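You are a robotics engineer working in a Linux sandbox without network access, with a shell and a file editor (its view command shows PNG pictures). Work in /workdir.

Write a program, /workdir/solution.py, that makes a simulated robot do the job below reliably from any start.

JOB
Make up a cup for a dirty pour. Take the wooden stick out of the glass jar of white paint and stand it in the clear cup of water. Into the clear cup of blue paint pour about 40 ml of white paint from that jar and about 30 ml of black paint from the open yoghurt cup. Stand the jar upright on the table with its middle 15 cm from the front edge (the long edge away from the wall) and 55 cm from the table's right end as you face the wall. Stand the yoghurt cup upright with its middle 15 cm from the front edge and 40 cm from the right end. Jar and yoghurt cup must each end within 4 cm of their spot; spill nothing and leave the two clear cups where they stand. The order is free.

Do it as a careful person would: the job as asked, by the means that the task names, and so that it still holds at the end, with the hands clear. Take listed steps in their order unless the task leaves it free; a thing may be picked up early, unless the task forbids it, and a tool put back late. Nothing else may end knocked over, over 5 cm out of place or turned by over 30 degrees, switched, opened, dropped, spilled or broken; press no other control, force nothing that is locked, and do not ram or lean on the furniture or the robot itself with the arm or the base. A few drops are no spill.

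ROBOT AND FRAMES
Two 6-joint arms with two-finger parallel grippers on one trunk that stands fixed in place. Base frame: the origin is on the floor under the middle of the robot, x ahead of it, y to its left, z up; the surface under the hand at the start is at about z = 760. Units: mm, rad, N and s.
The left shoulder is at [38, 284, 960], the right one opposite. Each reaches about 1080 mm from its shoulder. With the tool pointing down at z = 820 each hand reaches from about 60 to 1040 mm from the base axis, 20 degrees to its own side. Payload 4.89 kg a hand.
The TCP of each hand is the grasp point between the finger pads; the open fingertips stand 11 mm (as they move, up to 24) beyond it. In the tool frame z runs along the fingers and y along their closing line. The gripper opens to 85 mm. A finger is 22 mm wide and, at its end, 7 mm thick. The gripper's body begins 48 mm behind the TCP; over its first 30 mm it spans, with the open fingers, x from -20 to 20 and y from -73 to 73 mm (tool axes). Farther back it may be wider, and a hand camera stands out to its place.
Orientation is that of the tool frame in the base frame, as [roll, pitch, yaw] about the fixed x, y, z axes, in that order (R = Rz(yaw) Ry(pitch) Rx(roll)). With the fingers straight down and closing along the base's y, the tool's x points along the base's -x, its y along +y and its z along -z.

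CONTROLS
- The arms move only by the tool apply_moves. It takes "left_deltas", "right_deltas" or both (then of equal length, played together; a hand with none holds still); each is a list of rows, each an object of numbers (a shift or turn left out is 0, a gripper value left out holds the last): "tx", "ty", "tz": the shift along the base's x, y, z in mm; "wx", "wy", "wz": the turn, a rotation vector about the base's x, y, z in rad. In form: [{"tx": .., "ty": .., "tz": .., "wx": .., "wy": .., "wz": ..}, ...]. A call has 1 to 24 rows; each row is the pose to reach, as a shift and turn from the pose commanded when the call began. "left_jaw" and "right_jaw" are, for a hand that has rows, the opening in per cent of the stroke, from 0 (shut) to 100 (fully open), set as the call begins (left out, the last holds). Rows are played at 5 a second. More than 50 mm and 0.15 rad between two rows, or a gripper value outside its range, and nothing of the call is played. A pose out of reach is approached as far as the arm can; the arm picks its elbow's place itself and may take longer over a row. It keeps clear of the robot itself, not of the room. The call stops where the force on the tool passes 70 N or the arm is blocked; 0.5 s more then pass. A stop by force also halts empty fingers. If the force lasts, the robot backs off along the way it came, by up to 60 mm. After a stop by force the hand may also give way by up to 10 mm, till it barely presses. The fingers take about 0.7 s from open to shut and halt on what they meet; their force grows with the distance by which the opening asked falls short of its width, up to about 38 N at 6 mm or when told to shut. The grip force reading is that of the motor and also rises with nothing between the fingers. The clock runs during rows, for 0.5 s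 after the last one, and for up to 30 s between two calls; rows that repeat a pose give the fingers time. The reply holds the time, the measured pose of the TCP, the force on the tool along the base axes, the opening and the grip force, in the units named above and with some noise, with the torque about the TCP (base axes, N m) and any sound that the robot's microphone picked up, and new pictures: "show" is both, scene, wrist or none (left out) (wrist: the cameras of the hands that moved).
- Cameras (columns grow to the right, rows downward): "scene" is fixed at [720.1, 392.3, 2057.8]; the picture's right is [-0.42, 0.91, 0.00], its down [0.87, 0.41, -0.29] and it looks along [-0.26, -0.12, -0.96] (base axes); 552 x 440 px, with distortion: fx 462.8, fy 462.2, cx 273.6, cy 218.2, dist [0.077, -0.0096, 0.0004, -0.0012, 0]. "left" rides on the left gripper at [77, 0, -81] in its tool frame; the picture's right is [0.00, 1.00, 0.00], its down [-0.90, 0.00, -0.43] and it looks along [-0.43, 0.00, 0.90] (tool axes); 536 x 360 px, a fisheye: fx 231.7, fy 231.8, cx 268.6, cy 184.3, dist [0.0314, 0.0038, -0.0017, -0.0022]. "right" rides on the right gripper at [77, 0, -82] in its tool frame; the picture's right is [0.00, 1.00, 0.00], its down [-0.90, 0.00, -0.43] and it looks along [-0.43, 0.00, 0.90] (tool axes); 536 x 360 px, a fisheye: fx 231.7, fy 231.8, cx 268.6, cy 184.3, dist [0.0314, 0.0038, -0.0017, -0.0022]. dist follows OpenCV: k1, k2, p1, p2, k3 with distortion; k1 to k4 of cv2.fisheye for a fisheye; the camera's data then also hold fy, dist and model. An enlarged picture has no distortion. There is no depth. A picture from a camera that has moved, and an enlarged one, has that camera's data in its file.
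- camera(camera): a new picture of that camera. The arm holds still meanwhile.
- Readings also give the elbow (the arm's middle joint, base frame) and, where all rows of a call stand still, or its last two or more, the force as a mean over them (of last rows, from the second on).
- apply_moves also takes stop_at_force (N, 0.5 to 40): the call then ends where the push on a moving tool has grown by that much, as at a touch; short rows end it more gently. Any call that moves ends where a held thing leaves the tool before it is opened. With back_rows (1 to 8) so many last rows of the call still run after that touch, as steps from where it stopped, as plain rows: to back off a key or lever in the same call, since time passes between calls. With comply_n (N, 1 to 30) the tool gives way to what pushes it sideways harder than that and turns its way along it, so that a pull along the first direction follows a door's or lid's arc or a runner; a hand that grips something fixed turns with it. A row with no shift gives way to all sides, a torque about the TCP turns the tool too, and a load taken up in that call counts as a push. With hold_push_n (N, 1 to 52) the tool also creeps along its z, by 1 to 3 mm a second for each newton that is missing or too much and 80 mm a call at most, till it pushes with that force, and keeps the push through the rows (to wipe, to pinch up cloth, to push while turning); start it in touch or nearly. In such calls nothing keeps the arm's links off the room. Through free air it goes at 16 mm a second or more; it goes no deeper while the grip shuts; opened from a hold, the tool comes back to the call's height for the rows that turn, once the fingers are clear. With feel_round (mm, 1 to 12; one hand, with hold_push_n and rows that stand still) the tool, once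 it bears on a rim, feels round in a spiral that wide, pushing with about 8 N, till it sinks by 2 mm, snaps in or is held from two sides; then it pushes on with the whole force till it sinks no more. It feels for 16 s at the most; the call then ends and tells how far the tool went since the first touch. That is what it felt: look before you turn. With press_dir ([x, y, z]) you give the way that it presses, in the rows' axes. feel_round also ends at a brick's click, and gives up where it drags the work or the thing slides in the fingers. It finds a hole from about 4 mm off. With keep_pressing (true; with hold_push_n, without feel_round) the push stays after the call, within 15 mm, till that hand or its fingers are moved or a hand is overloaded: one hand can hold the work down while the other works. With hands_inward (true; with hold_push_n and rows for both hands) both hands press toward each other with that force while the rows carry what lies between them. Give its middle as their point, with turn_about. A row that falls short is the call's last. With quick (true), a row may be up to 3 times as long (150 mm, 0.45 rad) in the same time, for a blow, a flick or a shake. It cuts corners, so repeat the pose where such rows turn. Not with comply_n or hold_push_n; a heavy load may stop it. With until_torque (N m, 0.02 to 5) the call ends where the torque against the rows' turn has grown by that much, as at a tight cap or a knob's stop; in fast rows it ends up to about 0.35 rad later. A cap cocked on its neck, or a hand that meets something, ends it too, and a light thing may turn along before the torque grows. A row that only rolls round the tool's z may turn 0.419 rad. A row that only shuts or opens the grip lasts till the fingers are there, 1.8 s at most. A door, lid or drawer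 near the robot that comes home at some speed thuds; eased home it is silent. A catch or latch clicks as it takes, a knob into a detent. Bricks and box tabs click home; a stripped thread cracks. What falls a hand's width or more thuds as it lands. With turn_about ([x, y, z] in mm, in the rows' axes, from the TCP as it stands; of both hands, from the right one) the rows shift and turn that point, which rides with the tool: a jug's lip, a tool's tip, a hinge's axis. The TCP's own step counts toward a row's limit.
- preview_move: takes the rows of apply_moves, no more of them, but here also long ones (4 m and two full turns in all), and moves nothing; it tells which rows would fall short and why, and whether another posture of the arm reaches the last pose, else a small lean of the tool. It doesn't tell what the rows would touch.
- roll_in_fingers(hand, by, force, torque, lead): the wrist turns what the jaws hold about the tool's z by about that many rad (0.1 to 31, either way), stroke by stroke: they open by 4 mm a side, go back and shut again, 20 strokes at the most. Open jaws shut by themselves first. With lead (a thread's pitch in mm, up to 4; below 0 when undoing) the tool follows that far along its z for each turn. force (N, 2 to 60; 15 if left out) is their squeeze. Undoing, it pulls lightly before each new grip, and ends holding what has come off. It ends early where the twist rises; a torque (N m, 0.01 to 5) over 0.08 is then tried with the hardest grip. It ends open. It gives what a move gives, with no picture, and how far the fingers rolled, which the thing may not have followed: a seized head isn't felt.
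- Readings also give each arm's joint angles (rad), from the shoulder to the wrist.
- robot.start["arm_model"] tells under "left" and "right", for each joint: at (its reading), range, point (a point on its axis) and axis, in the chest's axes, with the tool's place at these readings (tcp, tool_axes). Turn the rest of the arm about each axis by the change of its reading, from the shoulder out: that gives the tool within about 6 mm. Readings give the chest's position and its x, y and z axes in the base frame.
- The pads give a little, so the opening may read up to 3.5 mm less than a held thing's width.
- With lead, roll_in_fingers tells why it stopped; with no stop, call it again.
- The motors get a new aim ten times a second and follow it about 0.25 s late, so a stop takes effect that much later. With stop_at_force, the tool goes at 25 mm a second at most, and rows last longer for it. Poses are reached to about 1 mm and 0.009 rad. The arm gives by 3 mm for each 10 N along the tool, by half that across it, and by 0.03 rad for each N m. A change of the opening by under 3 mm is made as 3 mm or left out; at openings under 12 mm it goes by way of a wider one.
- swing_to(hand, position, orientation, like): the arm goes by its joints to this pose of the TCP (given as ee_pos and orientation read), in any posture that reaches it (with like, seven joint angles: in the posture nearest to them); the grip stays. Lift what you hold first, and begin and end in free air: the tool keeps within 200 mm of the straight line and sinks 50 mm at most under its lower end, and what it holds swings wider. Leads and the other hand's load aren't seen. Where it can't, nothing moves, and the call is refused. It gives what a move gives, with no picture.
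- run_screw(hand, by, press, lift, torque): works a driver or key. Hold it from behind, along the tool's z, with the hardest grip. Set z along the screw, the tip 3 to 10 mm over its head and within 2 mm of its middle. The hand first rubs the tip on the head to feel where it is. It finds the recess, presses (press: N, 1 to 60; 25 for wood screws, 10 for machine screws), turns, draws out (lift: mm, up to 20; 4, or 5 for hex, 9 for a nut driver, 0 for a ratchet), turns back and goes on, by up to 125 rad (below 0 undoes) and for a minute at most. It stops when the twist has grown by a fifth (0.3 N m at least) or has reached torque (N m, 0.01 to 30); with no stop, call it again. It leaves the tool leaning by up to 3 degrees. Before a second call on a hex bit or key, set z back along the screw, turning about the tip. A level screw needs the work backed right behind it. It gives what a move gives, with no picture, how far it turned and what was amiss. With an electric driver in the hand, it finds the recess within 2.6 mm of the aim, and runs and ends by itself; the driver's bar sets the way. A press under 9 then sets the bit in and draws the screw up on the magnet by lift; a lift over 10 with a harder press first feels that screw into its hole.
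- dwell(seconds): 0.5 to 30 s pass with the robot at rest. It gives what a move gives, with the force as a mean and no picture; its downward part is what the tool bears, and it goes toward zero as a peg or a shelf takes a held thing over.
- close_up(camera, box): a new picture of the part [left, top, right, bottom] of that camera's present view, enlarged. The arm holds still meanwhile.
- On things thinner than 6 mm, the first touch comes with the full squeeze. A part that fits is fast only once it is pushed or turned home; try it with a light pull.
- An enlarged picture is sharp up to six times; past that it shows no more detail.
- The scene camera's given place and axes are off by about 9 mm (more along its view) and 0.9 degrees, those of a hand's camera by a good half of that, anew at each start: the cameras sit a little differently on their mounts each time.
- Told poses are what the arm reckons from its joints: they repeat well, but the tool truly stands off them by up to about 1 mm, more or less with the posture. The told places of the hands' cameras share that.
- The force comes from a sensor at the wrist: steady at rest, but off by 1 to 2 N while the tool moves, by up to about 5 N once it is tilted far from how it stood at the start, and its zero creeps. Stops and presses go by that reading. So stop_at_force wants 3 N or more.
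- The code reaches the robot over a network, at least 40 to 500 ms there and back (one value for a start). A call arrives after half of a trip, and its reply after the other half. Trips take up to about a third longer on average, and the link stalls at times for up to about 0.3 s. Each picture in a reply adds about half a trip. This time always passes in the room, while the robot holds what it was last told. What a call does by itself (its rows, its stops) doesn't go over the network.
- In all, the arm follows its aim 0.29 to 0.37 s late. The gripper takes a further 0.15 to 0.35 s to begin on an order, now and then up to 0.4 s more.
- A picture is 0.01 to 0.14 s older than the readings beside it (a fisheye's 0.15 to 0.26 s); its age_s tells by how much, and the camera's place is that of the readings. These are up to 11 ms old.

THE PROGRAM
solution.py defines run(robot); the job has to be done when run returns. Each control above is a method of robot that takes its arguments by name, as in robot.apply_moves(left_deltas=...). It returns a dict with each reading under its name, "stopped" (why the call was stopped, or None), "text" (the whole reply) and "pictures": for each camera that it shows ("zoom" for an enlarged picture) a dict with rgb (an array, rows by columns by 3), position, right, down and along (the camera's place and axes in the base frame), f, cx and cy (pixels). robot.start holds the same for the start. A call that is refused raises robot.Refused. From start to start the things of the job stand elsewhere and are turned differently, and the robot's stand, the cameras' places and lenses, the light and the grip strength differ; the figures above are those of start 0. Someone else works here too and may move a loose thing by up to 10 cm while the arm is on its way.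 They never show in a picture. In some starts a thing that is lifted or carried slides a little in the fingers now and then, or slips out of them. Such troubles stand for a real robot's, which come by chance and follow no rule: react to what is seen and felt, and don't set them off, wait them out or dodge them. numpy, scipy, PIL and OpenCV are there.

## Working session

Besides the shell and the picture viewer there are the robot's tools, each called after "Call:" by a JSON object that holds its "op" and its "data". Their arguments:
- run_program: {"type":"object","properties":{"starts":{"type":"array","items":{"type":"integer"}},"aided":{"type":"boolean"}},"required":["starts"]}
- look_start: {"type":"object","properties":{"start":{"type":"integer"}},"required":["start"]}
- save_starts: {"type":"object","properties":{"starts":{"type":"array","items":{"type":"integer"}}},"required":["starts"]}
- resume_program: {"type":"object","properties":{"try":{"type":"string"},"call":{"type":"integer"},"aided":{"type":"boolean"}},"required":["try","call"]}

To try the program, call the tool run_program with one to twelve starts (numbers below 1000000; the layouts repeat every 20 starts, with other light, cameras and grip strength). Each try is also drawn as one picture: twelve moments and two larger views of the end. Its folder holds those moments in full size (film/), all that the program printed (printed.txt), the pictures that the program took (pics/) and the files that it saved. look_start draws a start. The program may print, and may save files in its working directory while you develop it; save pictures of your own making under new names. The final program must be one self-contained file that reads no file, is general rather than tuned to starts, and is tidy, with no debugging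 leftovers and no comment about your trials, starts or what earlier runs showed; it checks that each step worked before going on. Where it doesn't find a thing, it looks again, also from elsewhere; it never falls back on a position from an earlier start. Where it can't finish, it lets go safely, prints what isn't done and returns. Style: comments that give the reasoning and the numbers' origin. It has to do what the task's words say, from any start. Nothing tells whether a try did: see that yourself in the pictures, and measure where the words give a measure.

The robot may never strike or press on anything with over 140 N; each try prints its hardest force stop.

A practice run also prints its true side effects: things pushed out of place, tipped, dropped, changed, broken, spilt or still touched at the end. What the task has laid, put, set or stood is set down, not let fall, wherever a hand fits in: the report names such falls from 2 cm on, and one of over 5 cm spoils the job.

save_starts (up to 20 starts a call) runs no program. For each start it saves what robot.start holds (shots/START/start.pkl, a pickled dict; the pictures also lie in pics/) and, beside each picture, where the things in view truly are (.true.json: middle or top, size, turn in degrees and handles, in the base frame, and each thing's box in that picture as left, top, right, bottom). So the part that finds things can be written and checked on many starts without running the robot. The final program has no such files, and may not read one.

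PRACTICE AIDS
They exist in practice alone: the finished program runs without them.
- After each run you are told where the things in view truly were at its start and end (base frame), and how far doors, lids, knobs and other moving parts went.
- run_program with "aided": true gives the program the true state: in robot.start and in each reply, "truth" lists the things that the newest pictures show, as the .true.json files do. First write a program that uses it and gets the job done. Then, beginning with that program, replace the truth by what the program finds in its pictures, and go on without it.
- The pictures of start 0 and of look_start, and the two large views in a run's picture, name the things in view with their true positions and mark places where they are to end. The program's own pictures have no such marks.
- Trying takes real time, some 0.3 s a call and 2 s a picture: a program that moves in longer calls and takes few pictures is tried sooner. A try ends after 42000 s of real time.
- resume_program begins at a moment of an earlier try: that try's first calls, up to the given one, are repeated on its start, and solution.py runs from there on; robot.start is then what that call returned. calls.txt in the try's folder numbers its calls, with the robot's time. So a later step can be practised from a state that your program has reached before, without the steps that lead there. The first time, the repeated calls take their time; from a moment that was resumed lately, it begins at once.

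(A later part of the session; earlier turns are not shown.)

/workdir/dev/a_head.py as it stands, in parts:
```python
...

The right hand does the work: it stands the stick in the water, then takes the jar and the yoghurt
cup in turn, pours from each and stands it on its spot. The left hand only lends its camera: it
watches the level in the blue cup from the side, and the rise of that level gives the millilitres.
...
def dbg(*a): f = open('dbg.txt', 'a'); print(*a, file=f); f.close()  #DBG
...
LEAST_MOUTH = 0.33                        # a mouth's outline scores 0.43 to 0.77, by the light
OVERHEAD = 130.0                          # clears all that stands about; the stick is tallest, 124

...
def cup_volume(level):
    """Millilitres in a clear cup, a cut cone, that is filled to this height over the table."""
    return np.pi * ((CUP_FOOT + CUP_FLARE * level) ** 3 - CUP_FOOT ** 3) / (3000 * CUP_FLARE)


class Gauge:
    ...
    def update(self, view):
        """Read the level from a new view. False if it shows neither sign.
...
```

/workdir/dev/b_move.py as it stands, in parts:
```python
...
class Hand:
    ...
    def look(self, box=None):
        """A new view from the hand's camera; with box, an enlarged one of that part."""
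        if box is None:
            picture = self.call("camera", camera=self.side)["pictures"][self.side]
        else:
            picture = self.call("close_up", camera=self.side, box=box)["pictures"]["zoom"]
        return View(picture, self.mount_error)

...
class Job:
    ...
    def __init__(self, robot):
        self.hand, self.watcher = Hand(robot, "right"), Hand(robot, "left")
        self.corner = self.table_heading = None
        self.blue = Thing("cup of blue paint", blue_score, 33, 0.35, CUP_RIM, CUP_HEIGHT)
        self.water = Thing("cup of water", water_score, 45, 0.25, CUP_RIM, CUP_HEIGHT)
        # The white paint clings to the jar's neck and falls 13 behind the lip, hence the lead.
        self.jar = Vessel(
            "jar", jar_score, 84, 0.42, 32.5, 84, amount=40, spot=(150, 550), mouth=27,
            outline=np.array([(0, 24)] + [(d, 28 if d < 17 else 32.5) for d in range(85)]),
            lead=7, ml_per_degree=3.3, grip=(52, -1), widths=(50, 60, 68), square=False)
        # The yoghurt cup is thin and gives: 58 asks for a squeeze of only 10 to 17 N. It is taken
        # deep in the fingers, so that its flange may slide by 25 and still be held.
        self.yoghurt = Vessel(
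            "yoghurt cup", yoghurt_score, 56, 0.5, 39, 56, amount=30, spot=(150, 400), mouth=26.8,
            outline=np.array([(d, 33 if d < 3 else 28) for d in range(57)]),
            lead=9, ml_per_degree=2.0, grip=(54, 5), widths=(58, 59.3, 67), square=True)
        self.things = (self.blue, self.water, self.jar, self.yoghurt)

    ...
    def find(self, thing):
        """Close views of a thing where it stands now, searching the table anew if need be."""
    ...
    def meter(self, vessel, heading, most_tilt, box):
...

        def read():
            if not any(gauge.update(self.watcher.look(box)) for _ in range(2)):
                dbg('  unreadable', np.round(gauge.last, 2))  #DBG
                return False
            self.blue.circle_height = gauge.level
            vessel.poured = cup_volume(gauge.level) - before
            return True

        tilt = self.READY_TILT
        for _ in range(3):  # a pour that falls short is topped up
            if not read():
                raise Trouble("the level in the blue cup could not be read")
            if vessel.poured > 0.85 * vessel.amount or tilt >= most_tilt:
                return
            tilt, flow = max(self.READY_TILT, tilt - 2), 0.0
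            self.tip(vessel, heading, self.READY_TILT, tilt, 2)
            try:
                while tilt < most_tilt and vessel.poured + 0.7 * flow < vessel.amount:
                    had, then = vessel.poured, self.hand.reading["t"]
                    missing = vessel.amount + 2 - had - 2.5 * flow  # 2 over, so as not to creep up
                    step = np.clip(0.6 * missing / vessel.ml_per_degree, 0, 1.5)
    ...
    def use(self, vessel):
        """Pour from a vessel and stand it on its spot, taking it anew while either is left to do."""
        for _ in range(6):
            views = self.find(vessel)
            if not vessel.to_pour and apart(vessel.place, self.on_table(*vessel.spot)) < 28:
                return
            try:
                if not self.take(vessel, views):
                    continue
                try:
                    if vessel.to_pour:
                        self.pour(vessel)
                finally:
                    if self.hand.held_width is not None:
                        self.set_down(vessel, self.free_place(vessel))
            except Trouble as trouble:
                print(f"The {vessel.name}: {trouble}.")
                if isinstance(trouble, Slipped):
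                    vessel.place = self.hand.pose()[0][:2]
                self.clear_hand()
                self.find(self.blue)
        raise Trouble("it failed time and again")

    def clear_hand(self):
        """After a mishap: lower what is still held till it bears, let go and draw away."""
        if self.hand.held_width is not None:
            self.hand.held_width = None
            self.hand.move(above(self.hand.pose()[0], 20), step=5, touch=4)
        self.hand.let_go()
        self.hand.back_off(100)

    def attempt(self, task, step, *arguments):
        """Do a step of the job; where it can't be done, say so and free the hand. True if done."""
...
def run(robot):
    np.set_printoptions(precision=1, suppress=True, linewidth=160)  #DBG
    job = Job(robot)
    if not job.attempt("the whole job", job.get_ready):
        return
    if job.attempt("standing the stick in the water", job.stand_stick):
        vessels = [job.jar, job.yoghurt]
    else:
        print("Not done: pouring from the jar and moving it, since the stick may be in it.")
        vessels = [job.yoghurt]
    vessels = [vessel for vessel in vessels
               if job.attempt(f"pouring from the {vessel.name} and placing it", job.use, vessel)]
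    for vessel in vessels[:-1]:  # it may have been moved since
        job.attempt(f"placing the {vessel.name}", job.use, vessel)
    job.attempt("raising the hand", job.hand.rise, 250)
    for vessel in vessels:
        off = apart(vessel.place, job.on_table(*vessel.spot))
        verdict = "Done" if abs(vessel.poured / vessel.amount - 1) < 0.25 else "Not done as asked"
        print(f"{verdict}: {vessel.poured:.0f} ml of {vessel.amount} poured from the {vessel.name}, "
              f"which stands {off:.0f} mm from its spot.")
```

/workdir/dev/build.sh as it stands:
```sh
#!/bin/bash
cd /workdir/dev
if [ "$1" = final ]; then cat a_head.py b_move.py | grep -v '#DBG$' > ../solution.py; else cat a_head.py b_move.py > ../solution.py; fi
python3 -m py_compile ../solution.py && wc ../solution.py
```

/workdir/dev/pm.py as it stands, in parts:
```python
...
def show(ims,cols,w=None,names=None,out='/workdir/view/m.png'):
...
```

```bash
cd /workdir; sed -n 416,470p dev/a_head.py; echo ------; sed -n 280,345p dev/b_move.py
```

```text
    def redness(view):
        """Both blue and black paint are dark in the red channel; the table and bubbles are not."""
        return np.log(view.colours()[..., 0] + 0.05)

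    def wall_line(self, view, middle, levels):
        """The likeliest of the levels, and the share of the far wall that shows a step there."""
        way = direction(self.heading + np.linspace(-55, 55, 37))
        wall = middle + way[:, None] * (CUP_FOOT + CUP_FLARE * levels)[:, None] + levels[:, None] * UP
        profile = ndimage.grey_opening(view.sample(self.redness(view), wall), size=(1, 21))  # no glints
        step = ndimage.correlate1d(profile, np.r_[-np.ones(10), 0, np.ones(10)] / 10, axis=1)
        share = np.clip(step / 0.7, 0, 1).mean(0)
        near = np.abs(levels - levels[share.argmax()]) <= 2  # ripples are up to 2 high
        return float(np.median(levels[near][step[:, near].argmax(1)])), share.max()

    def bubble_level(self, view, levels):
        """The likeliest of the levels for the bubbles, and their weighted correlation there.

        Sharp edges against dark paint count, and mainly where the picture has changed: that leaves
        out the soft stain of the poured paint, the glints and the marks on the cup.
        """
        if self.view_at_line is None:
            return self.level, 0.0
        old, new = (cv2.GaussianBlur(self.redness(v), (0, 0), 1) for v in (self.view_at_line, view))
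        dark = np.clip((-0.35 - ndimage.grey_opening(old, size=(17, 17))) / 0.25, 0, 1)
        old, new = (red - cv2.GaussianBlur(red, (0, 0), 3) for red in (old, new))
        counts = dark * np.clip(cv2.GaussianBlur(np.abs(new - old), (0, 0), 2) / 0.04 - 0.5, 0.1, 1)
        then, now = self.surface + self.line * UP, self.surface + levels[:, None, None] * UP
        pattern, seen = view.sample(old, then), view.sample(new, now)
        weight = view.sample(counts, then) * view.sample(counts, now)
        match = (weight * seen) @ pattern / np.sqrt(
            (weight * seen ** 2).sum(1) * (weight @ pattern ** 2) + 1e-9)
        return float(levels[match.argmax()]), match.max()

    def update(self, view):
        """Read the level from a new view. False if it shows neither sign.

        A true line shows on over 0.4 of the wall and true bubbles match by over 0.4; false ones
        reach 0.3. The two agree to 2.5 while the line follows.
        """
        line, share = self.wall_line(view, self.middle, self.level + np.arange(-4, 12, 0.1))
        afloat, match = self.bubble_level(view, self.level + np.arange(-1.5, 7, 0.1))
        self.last = (line, share, afloat, match)  #DBG
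        bubbles_seen = match > 0.37
        line_seen = share > 0.33 and line > (afloat if bubbles_seen else self.level) - 2.5
        if line_seen and abs(line - self.line) > 0.7:
            self.level = (line + afloat) / 2 if bubbles_seen and line < afloat + 1.5 else line
            self.line, self.view_at_line = line, view
        elif bubbles_seen:
            self.level = max(afloat, self.line)
        return line_seen or bubbles_seen
------
        return stick

    def draw_stick(self, top, along, axes):
        """Pinch the stick's end by its faces and pull it out along itself. True if it came."""
        self.hand.move(top + 70 * along, axes, opening=34)
        if not self.still_there(self.jar):
            return False
        self.hand.move(top, step=15)
        if not self.hand.grip(0, 0.7, 9):
            self.hand.let_go(34)
            self.hand.back_off(70)
            return False
        self.hand.move(top + 110 * along, step=10)  # 94 of it were inside
        return True

    def dip_stick(self):
        """Lower the stick upright to the water cup's floor, lean it to the rim and let it go."""
        across = self.hand.pose()[1][:, 0] * (1, 1, 0)
        across /= np.linalg.norm(across)
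        upright, high = frame(across, -UP), STICK_LENGTH + 110
        for _ in range(4):
            self.hand.move(above(self.water.place, high), upright, step=25, turn=0.12)
            if self.find_from_here(self.water, ((0, 0), (50, 0), (0, -60), (-50, 0), (0, 60))) < 5:
                break
        self.hand.move(above(self.water.place, high), step=25)
        self.hand.move(above(self.water.place, STICK_LENGTH + 18), step=15)
        self.hand.move(above(self.water.place, STICK_LENGTH - 15), step=2, touch=3)
        length = self.hand.pose()[0][2] - TABLE - 3  # the cup's floor is 3 thick
        dbg('stick length', length)  #DBG
        self.hand.move(above(self.water.place, length + 8), step=8)
        # It comes to rest at 55 degrees; at 65 it is still clear of the rim and has little way left.
        lean = np.cross(UP, across)
        along = lean * np.cos(np.radians(65)) + UP * np.sin(np.radians(65))
        foot = above(self.water.place, 5) - 14 * lean
        self.hand.move(foot + length * along, frame(across, -along), step=8, turn=0.06)
        self.hand.let_go(30)
        self.hand.back_off(70)

    def return_stick(self, top, along, axes):
        """Slide the stick back to where it was taken from."""
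        self.hand.rise(STICK_LENGTH + 110)
        self.hand.move(top + 110 * along, axes, step=25, turn=0.12)
        self.hand.move(top, step=5, touch=3)
        self.hand.let_go(30)
        self.hand.back_off(70)

    def stand_stick(self):
        for _ in range(5):
            self.find(self.water)
            stick = self.find_stick(self.jar, 24)
            if stick is None:
                raise Trouble("the stick was not found in the jar")
            top, along = stick
            lean = np.degrees(np.arctan2(along[1], along[0]))
            axes = frame(direction((lean + 60) % 180 + 30), -along)  # across it, in the wrist's range
            try:
                if not self.draw_stick(top, along, axes):
                    continue
                self.dip_stick()
            except Trouble as trouble:
                print(f"Stick: {trouble}.")
                if self.hand.held_width is not None:
                    self.return_stick(top, along, axes)
            self.hand.let_go()
            if self.find_stick(self.water, CUP_RIM - 2.5):
                return
```

```bash
cd /workdir; cp dev/a_head.py dev/a_head.v5; cp dev/b_move.py dev/b_move.v5; ls runs | tail -20; grep -h "^grip" runs/014*/dbg.txt | sort | uniq -c | sort -k3 -n | head -50; cat runs/015*28*/dbg.txt
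```

```text
012_start24
012_start30
013_start20
013_start21
013_start22
013_start38
014_start23
014_start25
014_start26
014_start27
014_start28
014_start29
014_start31
014_start36
014_start39
014_start50
015_start26
015_start28
016_start26
017_start26
      1 grip 1.5 15.9
      1 grip 1.5 19.1
      1 grip 1.6 15.3
      1 grip 1.6 22.9
      1 grip 1.6 26.8
      1 grip 1.6 27.0
      1 grip 1.6 29.5
      1 grip 1.6 29.9
      1 grip 1.6 33.0
      1 grip 1.7 22.2
      1 grip 1.7 24.0
      1 grip 60.8 15.0
      1 grip 61.2 14.1
      1 grip 61.5 10.6
      1 grip 61.5 9.6
      1 grip 61.6 12.2
      1 grip 61.6 14.8
      1 grip 61.6 15.3
      3 grip 61.6 15.2
      1 grip 61.9 12.0
      1 grip 62.0 15.8
      1 grip 62.0 19.5
      1 grip 62.1 13.0
      1 grip 62.1 9.1
      1 grip 62.6 11.5
      1 grip 64.3 29.0
      1 grip 64.3 30.7
      1 grip 64.4 22.1
      1 grip 64.4 25.7
      1 grip 64.4 29.5
      1 grip 64.4 36.9
      1 grip 64.4 37.1
      1 grip 64.4 39.4
      1 grip 64.5 22.7
      1 grip 64.5 33.5
mount [-0.  -0.5 -5.3] 0.9814814814814815
mount [ 2.8 -1.1 -6.8] 0.9259259259259259
corner 0.8168677520751952 0.9647599069695723
corner (array([ 277. , -503.1,  760. ]), np.float64(0.0))
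survey [('cup of blue paint', array([556.7, -74.9]), 0.78), ('cup of water', array([472.4, 228.3]), 0.9), ('jar', array([743.3, 141. ]), 0.88), ('yoghurt cup', array([871.6, 100.9]), 0.98)]
close cup of water [472.1 228.2] 0.96
close jar [743.5 141. ] 0.93
stick [ -3.9 -21.2 263.3  57.1  45.9] 1.03
still jar [-1.4 -2.7] 0.56
grip 1.7 21.8
here cup of water [-1.6 -1.6] 0.9
STOP 64.2 [470.5 226.8 901.6] stopped in row 11 (right hand): the force on the tool changed by as much as was asked; the
stick length 138.60000000000002
close cup of water [472.9 228.3] 0.68
stick [ -6.  -32.8 261.8  55.7  46.3] 1.12
close yoghurt cup [871.2 101.8] 0.97
flats [np.float64(58.30049745789113), np.float64(58.814486221368185)] 58.557491839629655
approach (np.float64(56.557491839629655), 49) 22.953727047826384
still yoghurt cup [-0.2 -0.3] 0.99
at [-0.6  0.7 -0.3] 0.77
grip 62.9 13.0
pour 65 110
hold [ 0.6 -0.1 -1.9] 0.77 62.9 total 0.1 -1.9 pitch 49
here cup of blue paint [0.4 0.3] 0.56
hold [-0.4 -0.  -0.5] 0.77 62.9 total -0.0 -2.4 pitch 49
ready [-0.3 -0.4] 0.86
still cup of blue paint [ 0.1 -0.6] 0.85
gauge [-0.4 -0.3] 32.4 0.86
  t 153.9 tilt 48.0 ml 1.3 flow 0.6 op 62.9 [31.5  0.6 29.5  0. ]
  t 155.8 tilt 49.5 ml 2.4 flow 0.6 op 62.9 [32.5  0.7 31.4  0.4]
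  t 157.8 tilt 51.0 ml 7.6 flow 2.6 op 62.9 [33.9  0.5 32.4  0.2]
  t 159.8 tilt 52.5 ml 10.7 flow 1.6 op 62.9 [34.5  0.5 35.1  0.6]
  t 161.7 tilt 54.0 ml 12.3 flow 0.8 op 62.9 [35.2  0.6 36.2  0.7]
  t 163.7 tilt 55.5 ml 14.2 flow 0.9 op 62.9 [36.4  0.7 36.4  0.8]
  t 165.7 tilt 57.0 ml 17.1 flow 1.5 op 62.9 [37.6  0.6 37.4  0.8]
  t 167.7 tilt 58.5 ml 20.1 flow 1.5 op 62.9 [38.9  0.7 38.3  0.8]
  t 169.7 tilt 60.0 ml 23.7 flow 1.8 op 62.9 [39.7  0.6 40.1  0.7]
  t 171.6 tilt 61.2 ml 25.6 flow 1.0 op 62.9 [40.2  0.6 40.6  0.8]
  t 173.5 tilt 62.3 ml 28.0 flow 1.2 op 62.9 [41.4  0.7 41.5  0.8]
  t 175.4 tilt 62.6 ml 29.0 flow 0.5 op 62.9 [42.3  0.6 41.4  0.9]
  t 177.4 tilt 63.1 ml 32.9 flow 2.0 op 62.9 [42.6  0.7 43.2  0.9]
  settled 42.3 30.4
approach (70, 49) 43.645736082424165
hold [0.8 1.  0.1] 0.77 62.9 total 1.1 -2.3 pitch 49
STOP 201.5 [ 427.8 -101.1  811.4] stopped in row 11 (right hand): the force on the tool changed by as much as was asked; the
touch True [ 0.   0.3 -1.1]
close yoghurt cup [ 427.  -103.1] 0.95
close jar [743.3 142.4] 0.97
approach (50, 49) 135.63628328215523
still jar [0.6 0.1] 0.95
at [-0.2 -0.5 -2.4] 0.57
grip 64.3 28.3
pour 65 110
hold [-0.4  0.3 -2.4] 0.64 64.3 total 0.1 -2.4 pitch 49.0
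here cup of blue paint [1.  1.9] 0.61
hold [-0.2  0.1  0.1] 0.62 64.3 total 0.1 -2.3 pitch 49.0
ready [-0.3 -1.1] 0.85
still cup of blue paint [ 0.  -0.2] 0.84
gauge [-1.7 -1.1] 43.0 0.75
  t 316.5 tilt 73.5 ml 5.9 flow 3.1 op 64.3 [44.2  0.7 45.9  0.8]
  t 318.6 tilt 75.0 ml 13.3 flow 3.5 op 64.3 [47.9  0.8 47.2  0.7]
  t 320.5 tilt 76.5 ml 20.7 flow 3.9 op 64.3 [50.   0.7 50.2  0.7]
  t 322.4 tilt 78.0 ml 26.4 flow 3.0 op 64.3 [51.9  0.7 52.   0.9]
  t 324.5 tilt 79.5 ml 30.7 flow 2.1 op 64.3 [53.   0.8 53.6  0.8]
  t 326.4 tilt 80.6 ml 35.3 flow 2.5 op 64.3 [55.1  0.8 54.5  0.6]
  t 328.5 tilt 80.7 ml 41.0 flow 2.7 op 64.3 [56.7  0.8 56.5  0.4]
  settled 56.7 41.3
approach (70, np.float64(49.0)) 35.155915495699446
hold [ 0.2 -0.2 -0.3] 0.57 64.3 total -0.0 -2.6 pitch 49.0
STOP 354.0 [427.1  46.6 813.6] stopped in row 11 (right hand): the force on the tool changed by as much as was asked; the
touch True [-0.1 -0.1 -1.7]
close jar [427.5  48.2] 0.73
close yoghurt cup [ 427.  -103.3] 0.96
```

```bash
cd /workdir; python3 - <<'E'
import re,glob,numpy as np
rows={}
for f in sorted(glob.glob('runs/0[01]*/dbg.txt')):
    s=open(f).read()
    m=re.search(r"corner \(array\(\[\s*([-\d.]+)\s*,\s*([-\d.]+).*float64\(([-\d.]+)\)",s)
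    v=re.search(r"survey \[(.*)\]",s)
    if not m or not v: continue
    c=np.array([float(m[1]),float(m[2])]);h=np.radians(float(m[3]))
    R=np.array([[np.cos(h),np.sin(h)],[-np.sin(h),np.cos(h)]])
    p=re.findall(r"\('([a-z ]+)', array\(\[\s*([-\d.]+)\s*,\s*([-\d.]+)\s*\]",v[1])
    n=int(f.split('start')[1].split('/')[0])
    rows[n%20]={a:(R@(np.array([float(x),float(y)])-c)).round() for a,x,y in p}
for k in sorted(rows): print(k,rows[k])
E
```

```text
0 {'cup of blue paint': array([237., 257.]), 'cup of water': array([213., 752.]), 'jar': array([462., 644.]), 'yoghurt cup': array([589., 604.])}
1 {'cup of blue paint': array([265., 239.]), 'cup of water': array([191., 719.]), 'jar': array([474., 637.]), 'yoghurt cup': array([598., 596.])}
2 {'cup of blue paint': array([275., 229.]), 'cup of water': array([215., 748.]), 'jar': array([466., 645.]), 'yoghurt cup': array([593., 606.])}
3 {'cup of blue paint': array([248., 369.]), 'cup of water': array([220., 729.]), 'jar': array([459., 645.]), 'yoghurt cup': array([588., 607.])}
4 {'cup of blue paint': array([287., 348.]), 'cup of water': array([197., 712.]), 'jar': array([466., 642.]), 'yoghurt cup': array([573., 614.])}
5 {'cup of blue paint': array([307., 372.]), 'cup of water': array([195., 753.]), 'jar': array([456., 647.]), 'yoghurt cup': array([584., 609.])}
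6 {'cup of blue paint': array([336., 359.]), 'cup of water': array([226., 731.]), 'jar': array([466., 645.]), 'yoghurt cup': array([594., 606.])}
7 {'cup of blue paint': array([343., 359.]), 'cup of water': array([200., 737.]), 'jar': array([463., 649.]), 'yoghurt cup': array([590., 611.])}
8 {'cup of blue paint': array([280., 428.]), 'cup of water': array([195., 731.]), 'jar': array([466., 644.]), 'yoghurt cup': array([595., 604.])}
9 {'cup of blue paint': array([271., 431.]), 'cup of water': array([219., 726.]), 'jar': array([466., 642.]), 'yoghurt cup': array([593., 602.])}
10 {'cup of blue paint': array([342., 375.]), 'cup of water': array([229., 710.]), 'jar': array([467., 637.]), 'yoghurt cup': array([592., 599.])}
11 {'cup of blue paint': array([313., 361.]), 'cup of water': array([223., 711.]), 'jar': array([465., 639.]), 'yoghurt cup': array([593., 600.])}
16 {'cup of blue paint': array([336., 310.]), 'cup of water': array([212., 747.]), 'jar': array([466., 642.]), 'yoghurt cup': array([594., 603.])}
17 {'cup of blue paint': array([283., 342.]), 'cup of water': array([184., 719.]), 'jar': array([466., 639.]), 'yoghurt cup': array([594., 601.])}
18 {'cup of blue paint': array([281., 338.]), 'cup of water': array([228., 726.]), 'jar': array([468., 642.]), 'yoghurt cup': array([596., 604.])}
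19 {'cup of blue paint': array([296., 411.]), 'cup of water': array([221., 733.]), 'jar': array([466., 645.]), 'yoghurt cup': array([593., 606.])}
```

```bash
cd /workdir; python3 - <<'E'
p='dev/b_move.py'; s=open(p).read()
def rep(a,b):
    global s
    assert s.count(a)==1,(a,s.count(a))
    s=s.replace(a,b)
rep('''        def read():
            if not any(gauge.update(self.watcher.look(box)) for _ in range(2)):
                dbg('  unreadable', np.round(gauge.last, 2))  #DBG
                return False
            self.blue.circle_height = gauge.level
            vessel.poured = cup_volume(gauge.level) - before
            return True
''','''        def read(expected=0.0):
            """Renew the amount poured; False if it is unknown. Once the paint is seen to run, the
            ml expected from the tilt stand in for a level that two views don't show."""
            if not any(gauge.update(self.watcher.look(box)) for _ in range(2)):
                dbg('  unreadable', np.round(gauge.last, 2))  #DBG
                if vessel.poured < 3:
                    return False
                gauge.level += expected / (cup_volume(gauge.level + 1) - cup_volume(gauge.level))
            self.blue.circle_height = gauge.line
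            vessel.poured = cup_volume(gauge.level) - before
            return True
''')
rep('''                    if not read():
                        break
''','''                    if not read((2.5 * flow + step * vessel.ml_per_degree) / 2):
                        break
''')
rep("lead=7, ml_per_degree=3.3,","lead=7, ml_per_degree=4.0,")
rep('''                self.clear_hand()
                self.find(self.blue)
''','''                self.clear_hand()
                vessel.to_pour = vessel.to_pour and vessel.poured < ENOUGH * vessel.amount
                if vessel.to_pour:
                    self.find(self.blue)
''')
rep("if vessel.poured > 0.85 * vessel.amount or","if vessel.poured > ENOUGH * vessel.amount or")
rep('''    if job.attempt("standing the stick in the water", job.stand_stick):
        vessels = [job.jar, job.yoghurt]
    else:
''','''    if job.attempt("standing the stick in the water", job.stand_stick):
        vessels = [job.yoghurt, job.jar]  # black first: the level is hard to see once white is in
    else:
''')
open(p,'w').write(s)
p='dev/a_head.py'; s=open(p).read()
rep('''The right hand does the work: it stands the stick in the water, then takes the jar and the yoghurt
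cup in turn,''','''The right hand does the work: it stands the stick in the water, then takes the yoghurt cup and the
jar in turn,''')
rep('''OVERHEAD = 130.0 ''','''ENOUGH = 0.85                             # a pour that has reached this share is not topped up
OVERHEAD = 130.0 ''')
open(p,'w').write(s)
E
dev/build.sh
```

```text
 1094  6794 56203 ../solution.py
```

Call:
{"op": "run_program", "data": {"starts": [32,33,34,35,37,40,41,42,43,44]}}

```text
start 32: the program ran to its end; ended at 295 s after 273 calls; force stops 0; side effects: none; picture: runs/018_start32/film.png
truly, at the start (base frame, mm): stir stick middle [791.0, 80.0, 824.0], turned -99.0 degrees; mixing cup middle [518.0, 180.0, 801.0], turned 55.0 degrees; paint jar middle [793.0, 89.0, 802.0], turned -90.0 degrees; cup of blue middle [583.0, -223.0, 801.0], turned -89.0 degrees; table front strip top [465.0, 300.0, 760.0], turned -90.0 degrees; yoghurt cup middle [922.0, 52.0, 788.0], turned -90.0 degrees; small riser cup middle [726.0, 255.0, 780.0], turned -90.0 degrees; small riser cup middle [729.0, 403.0, 780.0], turned -90.0 degrees; flower painting middle [831.0, 327.0, 805.0], turned -91.0 degrees; round drip tray middle [825.0, 331.0, 770.0], turned -90.0 degrees
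truly, at the end (base frame, mm): stir stick middle [515.0, 161.0, 822.0], turned -100.0 degrees; mixing cup middle [518.0, 180.0, 801.0], turned 55.0 degrees; paint jar middle [476.0, -3.0, 802.0], turned -62.0 degrees; cup of blue middle [583.0, -223.0, 801.0], turned -89.0 degrees; table front strip top [465.0, 300.0, 760.0], turned -90.0 degrees; yoghurt cup middle [478.0, -150.0, 788.0], turned -72.0 degrees; kitchen scale tare button middle [794.0, -415.0, 779.0], slid to -0.0 (shut 0.0, open 2.0); pulling string middle [759.0, 30.0, 761.0]; spare string middle [865.0, -203.0, 761.0]
truly, parts that move: kitchen scale tare button slides from 0 (shut) to 2 (open) mm: -0 at the start, -0 to -0 on the way, -0 at the end
The jar: it slipped out of the fingers.
Done: 29 ml of 30 poured from the yoghurt cup, which stands 2 mm from its spot.
Done: 39 ml of 40 poured from the jar, which stands 1 mm from its spot.

start 33: the program ran to its end; ended at 312 s after 265 calls; force stops 0; side effects: none; picture: runs/018_start33/film.png
truly, at the start (base frame, mm): stir stick middle [741.0, 80.0, 824.0], turned -99.0 degrees; mixing cup middle [470.0, 185.0, 801.0], turned -6.0 degrees; paint jar middle [743.0, 89.0, 802.0], turned -90.0 degrees; cup of blue middle [620.0, -272.0, 801.0], turned -138.0 degrees; table front strip top [415.0, 300.0, 760.0], turned -90.0 degrees; yoghurt cup middle [872.0, 52.0, 788.0], turned -90.0 degrees; small riser cup middle [676.0, 255.0, 780.0], turned -90.0 degrees; flower painting middle [781.0, 327.0, 805.0], turned -91.0 degrees; kitchen scale tare button middle [744.0, -415.0, 779.0], slid to -0.0 (shut 0.0, open 2.0); round drip tray middle [775.0, 331.0, 770.0], turned -90.0 degrees; kitchen scale middle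 [830.0, -360.0, 769.0], turned -90.0 degrees; spare string middle [815.0, -203.0, 761.0]; pulling string middle [709.0, 30.0, 761.0]; small riser cup middle [882.0, 251.0, 780.0], turned -90.0 degrees
truly, at the end (base frame, mm): stir stick middle [465.0, 167.0, 822.0], turned -99.0 degrees; mixing cup middle [470.0, 185.0, 801.0], turned -6.0 degrees; paint jar middle [426.0, -2.0, 802.0], turned -67.0 degrees; cup of blue middle [620.0, -272.0, 801.0], turned -138.0 degrees; table front strip top [415.0, 300.0, 760.0], turned -90.0 degrees; yoghurt cup middle [428.0, -150.0, 788.0], turned -73.0 degrees; kitchen scale tare button middle [744.0, -415.0, 779.0], slid to -0.0 (shut 0.0, open 2.0); pulling string middle [709.0, 30.0, 761.0]; spare string middle [815.0, -203.0, 761.0]
truly, parts that move: kitchen scale tare button slides from 0 (shut) to 2 (open) mm: -0 at the start, -0 to -0 on the way, -0 at the end
Done: 30 ml of 30 poured from the yoghurt cup, which stands 1 mm from its spot.
Done: 39 ml of 40 poured from the jar, which stands 1 mm from its spot.

start 34: the program ran to its end; ended at 358 s after 254 calls; force stops 0; side effects: none; picture: runs/018_start34/film.png
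truly, at the start (base frame, mm): stir stick middle [791.0, 80.0, 824.0], turned -99.0 degrees; mixing cup middle [516.0, 185.0, 801.0], turned 21.0 degrees; paint jar middle [793.0, 89.0, 802.0], turned -90.0 degrees; cup of blue middle [609.0, -220.0, 801.0], turned -71.0 degrees; table front strip top [465.0, 300.0, 760.0], turned -90.0 degrees; yoghurt cup middle [922.0, 52.0, 788.0], turned -90.0 degrees; small riser cup middle [726.0, 255.0, 780.0], turned -90.0 degrees; kitchen scale tare button middle [794.0, -415.0, 779.0], slid to -0.0 (shut 0.0, open 2.0); flower painting middle [831.0, 327.0, 805.0], turned -91.0 degrees; small riser cup middle [729.0, 403.0, 780.0], turned -90.0 degrees; pulling string middle [759.0, 30.0, 761.0]
truly, at the end (base frame, mm): stir stick middle [512.0, 166.0, 822.0], turned -99.0 degrees; mixing cup middle [516.0, 185.0, 801.0], turned 21.0 degrees; paint jar middle [476.0, 0.0, 802.0], turned -69.0 degrees; cup of blue middle [609.0, -220.0, 801.0], turned -71.0 degrees; table front strip top [465.0, 300.0, 760.0], turned -90.0 degrees; yoghurt cup middle [476.0, -149.0, 788.0], turned -73.0 degrees; kitchen scale tare button middle [794.0, -415.0, 779.0], slid to -0.0 (shut 0.0, open 2.0); pulling string middle [759.0, 30.0, 761.0]; spare string middle [865.0, -203.0, 761.0]
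truly, parts that move: kitchen scale tare button slides from 0 (shut) to 2 (open) mm: -0 at the start, -0 to -0 on the way, -0 at the end
Done: 31 ml of 30 poured from the yoghurt cup, which stands 1 mm from its spot.
Done: 42 ml of 40 poured from the jar, which stands 1 mm from its spot.

start 35: the program ran to its end; ended at 350 s after 239 calls; force stops 0; side effects: none; picture: runs/018_start35/film.png
truly, at the start (base frame, mm): stir stick middle [741.0, 80.0, 824.0], turned -99.0 degrees; mixing cup middle [496.0, 174.0, 801.0], turned -59.0 degrees; paint jar middle [743.0, 89.0, 802.0], turned -90.0 degrees; cup of blue middle [546.0, -280.0, 801.0], turned 143.0 degrees; table front strip top [415.0, 300.0, 760.0], turned -90.0 degrees; yoghurt cup middle [872.0, 52.0, 788.0], turned -90.0 degrees; small riser cup middle [676.0, 255.0, 780.0], turned -90.0 degrees; flower painting middle [781.0, 327.0, 805.0], turned -91.0 degrees; small riser cup middle [679.0, 403.0, 780.0], turned -90.0 degrees; round drip tray middle [775.0, 331.0, 770.0], turned -90.0 degrees; pulling string middle [709.0, 30.0, 761.0]; small riser cup middle [882.0, 251.0, 780.0], turned -90.0 degrees; kitchen scale tare button middle [744.0, -415.0, 779.0], slid to -0.0 (shut 0.0, open 2.0)
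truly, at the end (base frame, mm): stir stick middle [490.0, 156.0, 822.0], turned -99.0 degrees; mixing cup middle [496.0, 174.0, 801.0], turned -59.0 degrees; paint jar middle [423.0, 3.0, 802.0], turned -70.0 degrees; cup of blue middle [546.0, -280.0, 801.0], turned 143.0 degrees; table front strip top [415.0, 300.0, 760.0], turned -90.0 degrees; yoghurt cup middle [424.0, -148.0, 788.0], turned -73.0 degrees; kitchen scale tare button middle [744.0, -415.0, 779.0], slid to -0.0 (shut 0.0, open 2.0); pulling string middle [709.0, 30.0, 761.0]; spare string middle [815.0, -203.0, 761.0]
truly, parts that move: kitchen scale tare button slides from 0 (shut) to 2 (open) mm: -0 at the start, -0 to -0 on the way, -0 at the end
Done: 30 ml of 30 poured from the yoghurt cup, which stands 1 mm from its spot.
Done: 42 ml of 40 poured from the jar, which stands 4 mm from its spot.

start 37: the program ran to its end; ended at 281 s after 246 calls; force stops 0; side effects: none; picture: runs/018_start37/film.png
truly, at the start (base frame, mm): stir stick middle [841.0, 131.0, 824.0], turned -99.0 degrees; mixing cup middle [561.0, 220.0, 801.0], turned 90.0 degrees; paint jar middle [843.0, 140.0, 802.0], turned -90.0 degrees; cup of blue middle [660.0, -157.0, 801.0], turned 72.0 degrees; table front strip top [515.0, 350.0, 760.0], turned -90.0 degrees; yoghurt cup middle [972.0, 102.0, 788.0], turned -90.0 degrees; small riser cup middle [776.0, 305.0, 780.0], turned -90.0 degrees; small riser cup middle [779.0, 453.0, 780.0], turned -90.0 degrees
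truly, at the end (base frame, mm): stir stick middle [559.0, 201.0, 822.0], turned -99.0 degrees; mixing cup middle [561.0, 220.0, 801.0], turned 90.0 degrees; paint jar middle [528.0, 46.0, 802.0], turned -68.0 degrees; cup of blue middle [660.0, -157.0, 801.0], turned 72.0 degrees; table front strip top [515.0, 350.0, 760.0], turned -90.0 degrees; yoghurt cup middle [529.0, -103.0, 788.0], turned -73.0 degrees; kitchen scale tare button middle [844.0, -365.0, 779.0], slid to -0.0 (shut 0.0, open 2.0); pulling string middle [809.0, 80.0, 761.0]; spare string middle [915.0, -153.0, 761.0]
truly, parts that move: kitchen scale tare button slides from 0 (shut) to 2 (open) mm: -0 at the start, -0 to -0 on the way, -0 at the end
Done: 34 ml of 30 poured from the yoghurt cup, which stands 1 mm from its spot.
Done: 40 ml of 40 poured from the jar, which stands 1 mm from its spot.

start 40: the program ran to its end; ended at 348 s after 256 calls; force stops 0; side effects: none; picture: runs/018_start40/film.png
truly, at the start (base frame, mm): stir stick middle [741.0, 80.0, 824.0], turned -99.0 degrees; mixing cup middle [494.0, 199.0, 801.0], turned 76.0 degrees; paint jar middle [743.0, 89.0, 802.0], turned -90.0 degrees; cup of blue middle [519.0, -296.0, 801.0], turned 169.0 degrees; table front strip top [415.0, 300.0, 760.0], turned -90.0 degrees; yoghurt cup middle [872.0, 52.0, 788.0], turned -90.0 degrees; small riser cup middle [676.0, 255.0, 780.0], turned -90.0 degrees; pulling string middle [709.0, 30.0, 761.0]; flower painting middle [781.0, 327.0, 805.0], turned -91.0 degrees; small riser cup middle [679.0, 403.0, 780.0], turned -90.0 degrees
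truly, at the end (base frame, mm): stir stick middle [490.0, 181.0, 822.0], turned -100.0 degrees; mixing cup middle [494.0, 199.0, 801.0], turned 76.0 degrees; paint jar middle [425.0, -4.0, 802.0], turned -59.0 degrees; cup of blue middle [519.0, -296.0, 801.0], turned 169.0 degrees; table front strip top [415.0, 300.0, 760.0], turned -90.0 degrees; yoghurt cup middle [425.0, -151.0, 788.0], turned -72.0 degrees; kitchen scale tare button middle [744.0, -415.0, 779.0], slid to -0.0 (shut 0.0, open 2.0); pulling string middle [709.0, 30.0, 761.0]; spare string middle [815.0, -203.0, 761.0]
truly, parts that move: kitchen scale tare button slides from 0 (shut) to 2 (open) mm: -0 at the start, -0 to -0 on the way, -0 at the end
Done: 37 ml of 30 poured from the yoghurt cup, which stands 1 mm from its spot.
Done: 41 ml of 40 poured from the jar, which stands 1 mm from its spot.

start 41: the program ran to its end; ended at 342 s after 249 calls; force stops 0; side effects: none; picture: runs/018_start41/film.png
truly, at the start (base frame, mm): stir stick middle [791.0, 130.0, 824.0], turned -99.0 degrees; mixing cup middle [512.0, 219.0, 801.0], turned 51.0 degrees; paint jar middle [793.0, 139.0, 802.0], turned -90.0 degrees; cup of blue middle [590.0, -260.0, 801.0], turned 68.0 degrees; table front strip top [465.0, 350.0, 760.0], turned -90.0 degrees; yoghurt cup middle [922.0, 102.0, 788.0], turned -90.0 degrees; small riser cup middle [726.0, 305.0, 780.0], turned -90.0 degrees
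truly, at the end (base frame, mm): stir stick middle [510.0, 200.0, 822.0], turned -99.0 degrees; mixing cup middle [512.0, 219.0, 801.0], turned 51.0 degrees; paint jar middle [474.0, 48.0, 802.0], turned -68.0 degrees; cup of blue middle [590.0, -260.0, 801.0], turned 68.0 degrees; table front strip top [465.0, 350.0, 760.0], turned -90.0 degrees; yoghurt cup middle [476.0, -101.0, 788.0], turned -73.0 degrees; kitchen scale tare button middle [794.0, -365.0, 779.0], slid to -0.0 (shut 0.0, open 2.0); pulling string middle [759.0, 80.0, 761.0]; spare string middle [865.0, -153.0, 761.0]
truly, parts that move: kitchen scale tare button slides from 0 (shut) to 2 (open) mm: -0 at the start, -0 to -0 on the way, -0 at the end
Done: 30 ml of 30 poured from the yoghurt cup, which stands 1 mm from its spot.
Done: 41 ml of 40 poured from the jar, which stands 0 mm from its spot.

start 42: the program ran to its end; ended at 299 s after 261 calls; force stops 0; side effects: none; picture: runs/018_start42/film.png
truly, at the start (base frame, mm): stir stick middle [791.0, 80.0, 824.0], turned -99.0 degrees; mixing cup middle [542.0, 193.0, 801.0], turned 113.0 degrees; paint jar middle [793.0, 89.0, 802.0], turned -90.0 degrees; cup of blue middle [602.0, -326.0, 801.0], turned 51.0 degrees; table front strip top [465.0, 300.0, 760.0], turned -90.0 degrees; yoghurt cup middle [922.0, 52.0, 788.0], turned -90.0 degrees; small riser cup middle [726.0, 255.0, 780.0], turned -90.0 degrees; flower painting middle [831.0, 327.0, 805.0], turned -91.0 degrees; small riser cup middle [729.0, 403.0, 780.0], turned -90.0 degrees; round drip tray middle [825.0, 331.0, 770.0], turned -90.0 degrees; pulling string middle [759.0, 30.0, 761.0]; small riser cup middle [932.0, 250.0,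 780.0], turned -90.0 degrees; kitchen scale tare button middle [794.0, -415.0, 779.0], slid to -0.0 (shut 0.0, open 2.0)
truly, at the end (base frame, mm): stir stick middle [539.0, 174.0, 822.0], turned -99.0 degrees; mixing cup middle [542.0, 193.0, 801.0], turned 113.0 degrees; paint jar middle [476.0, -1.0, 802.0], turned -60.0 degrees; cup of blue middle [602.0, -326.0, 801.0], turned 51.0 degrees; table front strip top [465.0, 300.0, 760.0], turned -90.0 degrees; yoghurt cup middle [479.0, -144.0, 788.0], turned -71.0 degrees; kitchen scale tare button middle [794.0, -415.0, 779.0], slid to -0.0 (shut 0.0, open 2.0); pulling string middle [759.0, 30.0, 761.0]; spare string middle [865.0, -203.0, 761.0]
truly, parts that move: kitchen scale tare button slides from 0 (shut) to 2 (open) mm: -0 at the start, -0 to -0 on the way, -0 at the end
Done: 32 ml of 30 poured from the yoghurt cup, which stands 1 mm from its spot.
Done: 42 ml of 40 poured from the jar, which stands 4 mm from its spot.

start 43: the program ran to its end; ended at 328 s after 258 calls; force stops 0; side effects: none; picture: runs/018_start43/film.png
truly, at the start (base frame, mm): stir stick middle [791.0, 131.0, 824.0], turned -99.0 degrees; mixing cup middle [553.0, 226.0, 801.0], turned 71.0 degrees; paint jar middle [793.0, 140.0, 802.0], turned -90.0 degrees; cup of blue middle [578.0, -135.0, 801.0], turned -165.0 degrees; table front strip top [465.0, 350.0, 760.0], turned -90.0 degrees; yoghurt cup middle [922.0, 102.0, 788.0], turned -90.0 degrees; small riser cup middle [726.0, 305.0, 780.0], turned -90.0 degrees
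truly, at the end (base frame, mm): stir stick middle [549.0, 208.0, 822.0], turned -99.0 degrees; mixing cup middle [553.0, 226.0, 801.0], turned 71.0 degrees; paint jar middle [477.0, 47.0, 802.0], turned -70.0 degrees; cup of blue middle [578.0, -135.0, 801.0], turned -164.0 degrees; table front strip top [465.0, 350.0, 760.0], turned -90.0 degrees; yoghurt cup middle [477.0, -103.0, 788.0], turned -73.0 degrees; kitchen scale tare button middle [794.0, -365.0, 779.0], slid to -0.0 (shut 0.0, open 2.0); pulling string middle [759.0, 80.0, 761.0]; spare string middle [865.0, -153.0, 761.0]
truly, parts that move: kitchen scale tare button slides from 0 (shut) to 2 (open) mm: -0 at the start, -0 to -0 on the way, -0 at the end
Done: 32 ml of 30 poured from the yoghurt cup, which stands 2 mm from its spot.
Done: 41 ml of 40 poured from the jar, which stands 1 mm from its spot.

start 44: the program ran to its end; ended at 356 s after 256 calls; force stops 0; side effects: none; picture: runs/018_start44/film.png
truly, at the start (base frame, mm): stir stick middle [791.0, 80.0, 824.0], turned -99.0 degrees; mixing cup middle [524.0, 160.0, 801.0], turned 172.0 degrees; paint jar middle [793.0, 89.0, 802.0], turned -90.0 degrees; cup of blue middle [615.0, -204.0, 801.0], turned -62.0 degrees; table front strip top [465.0, 300.0, 760.0], turned -90.0 degrees; yoghurt cup middle [900.0, 65.0, 788.0], turned 3.0 degrees; small riser cup middle [726.0, 255.0, 780.0], turned -90.0 degrees; small riser cup middle [729.0, 403.0, 780.0], turned -90.0 degrees; flower painting middle [831.0, 327.0, 805.0], turned -91.0 degrees; round drip tray middle [825.0, 331.0, 770.0], turned -90.0 degrees; small riser cup middle [932.0, 250.0, 780.0], turned -90.0 degrees; pulling string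 middle [759.0, 30.0, 761.0]
truly, at the end (base frame, mm): stir stick middle [520.0, 141.0, 822.0], turned -99.0 degrees; mixing cup middle [524.0, 160.0, 801.0], turned 172.0 degrees; paint jar middle [475.0, -2.0, 802.0], turned -70.0 degrees; cup of blue middle [615.0, -204.0, 801.0], turned -62.0 degrees; table front strip top [465.0, 300.0, 760.0], turned -90.0 degrees; yoghurt cup middle [474.0, -152.0, 788.0], turned 15.0 degrees; kitchen scale tare button middle [794.0, -415.0, 779.0], slid to -0.0 (shut 0.0, open 2.0); pulling string middle [759.0, 30.0, 761.0]; spare string middle [865.0, -203.0, 761.0]
truly, parts that move: kitchen scale tare button slides from 0 (shut) to 2 (open) mm: -0 at the start, -0 to -0 on the way, -0 at the end
Done: 28 ml of 30 poured from the yoghurt cup, which stands 1 mm from its spot.
Done: 37 ml of 40 poured from the jar, which stands 3 mm from its spot.
```

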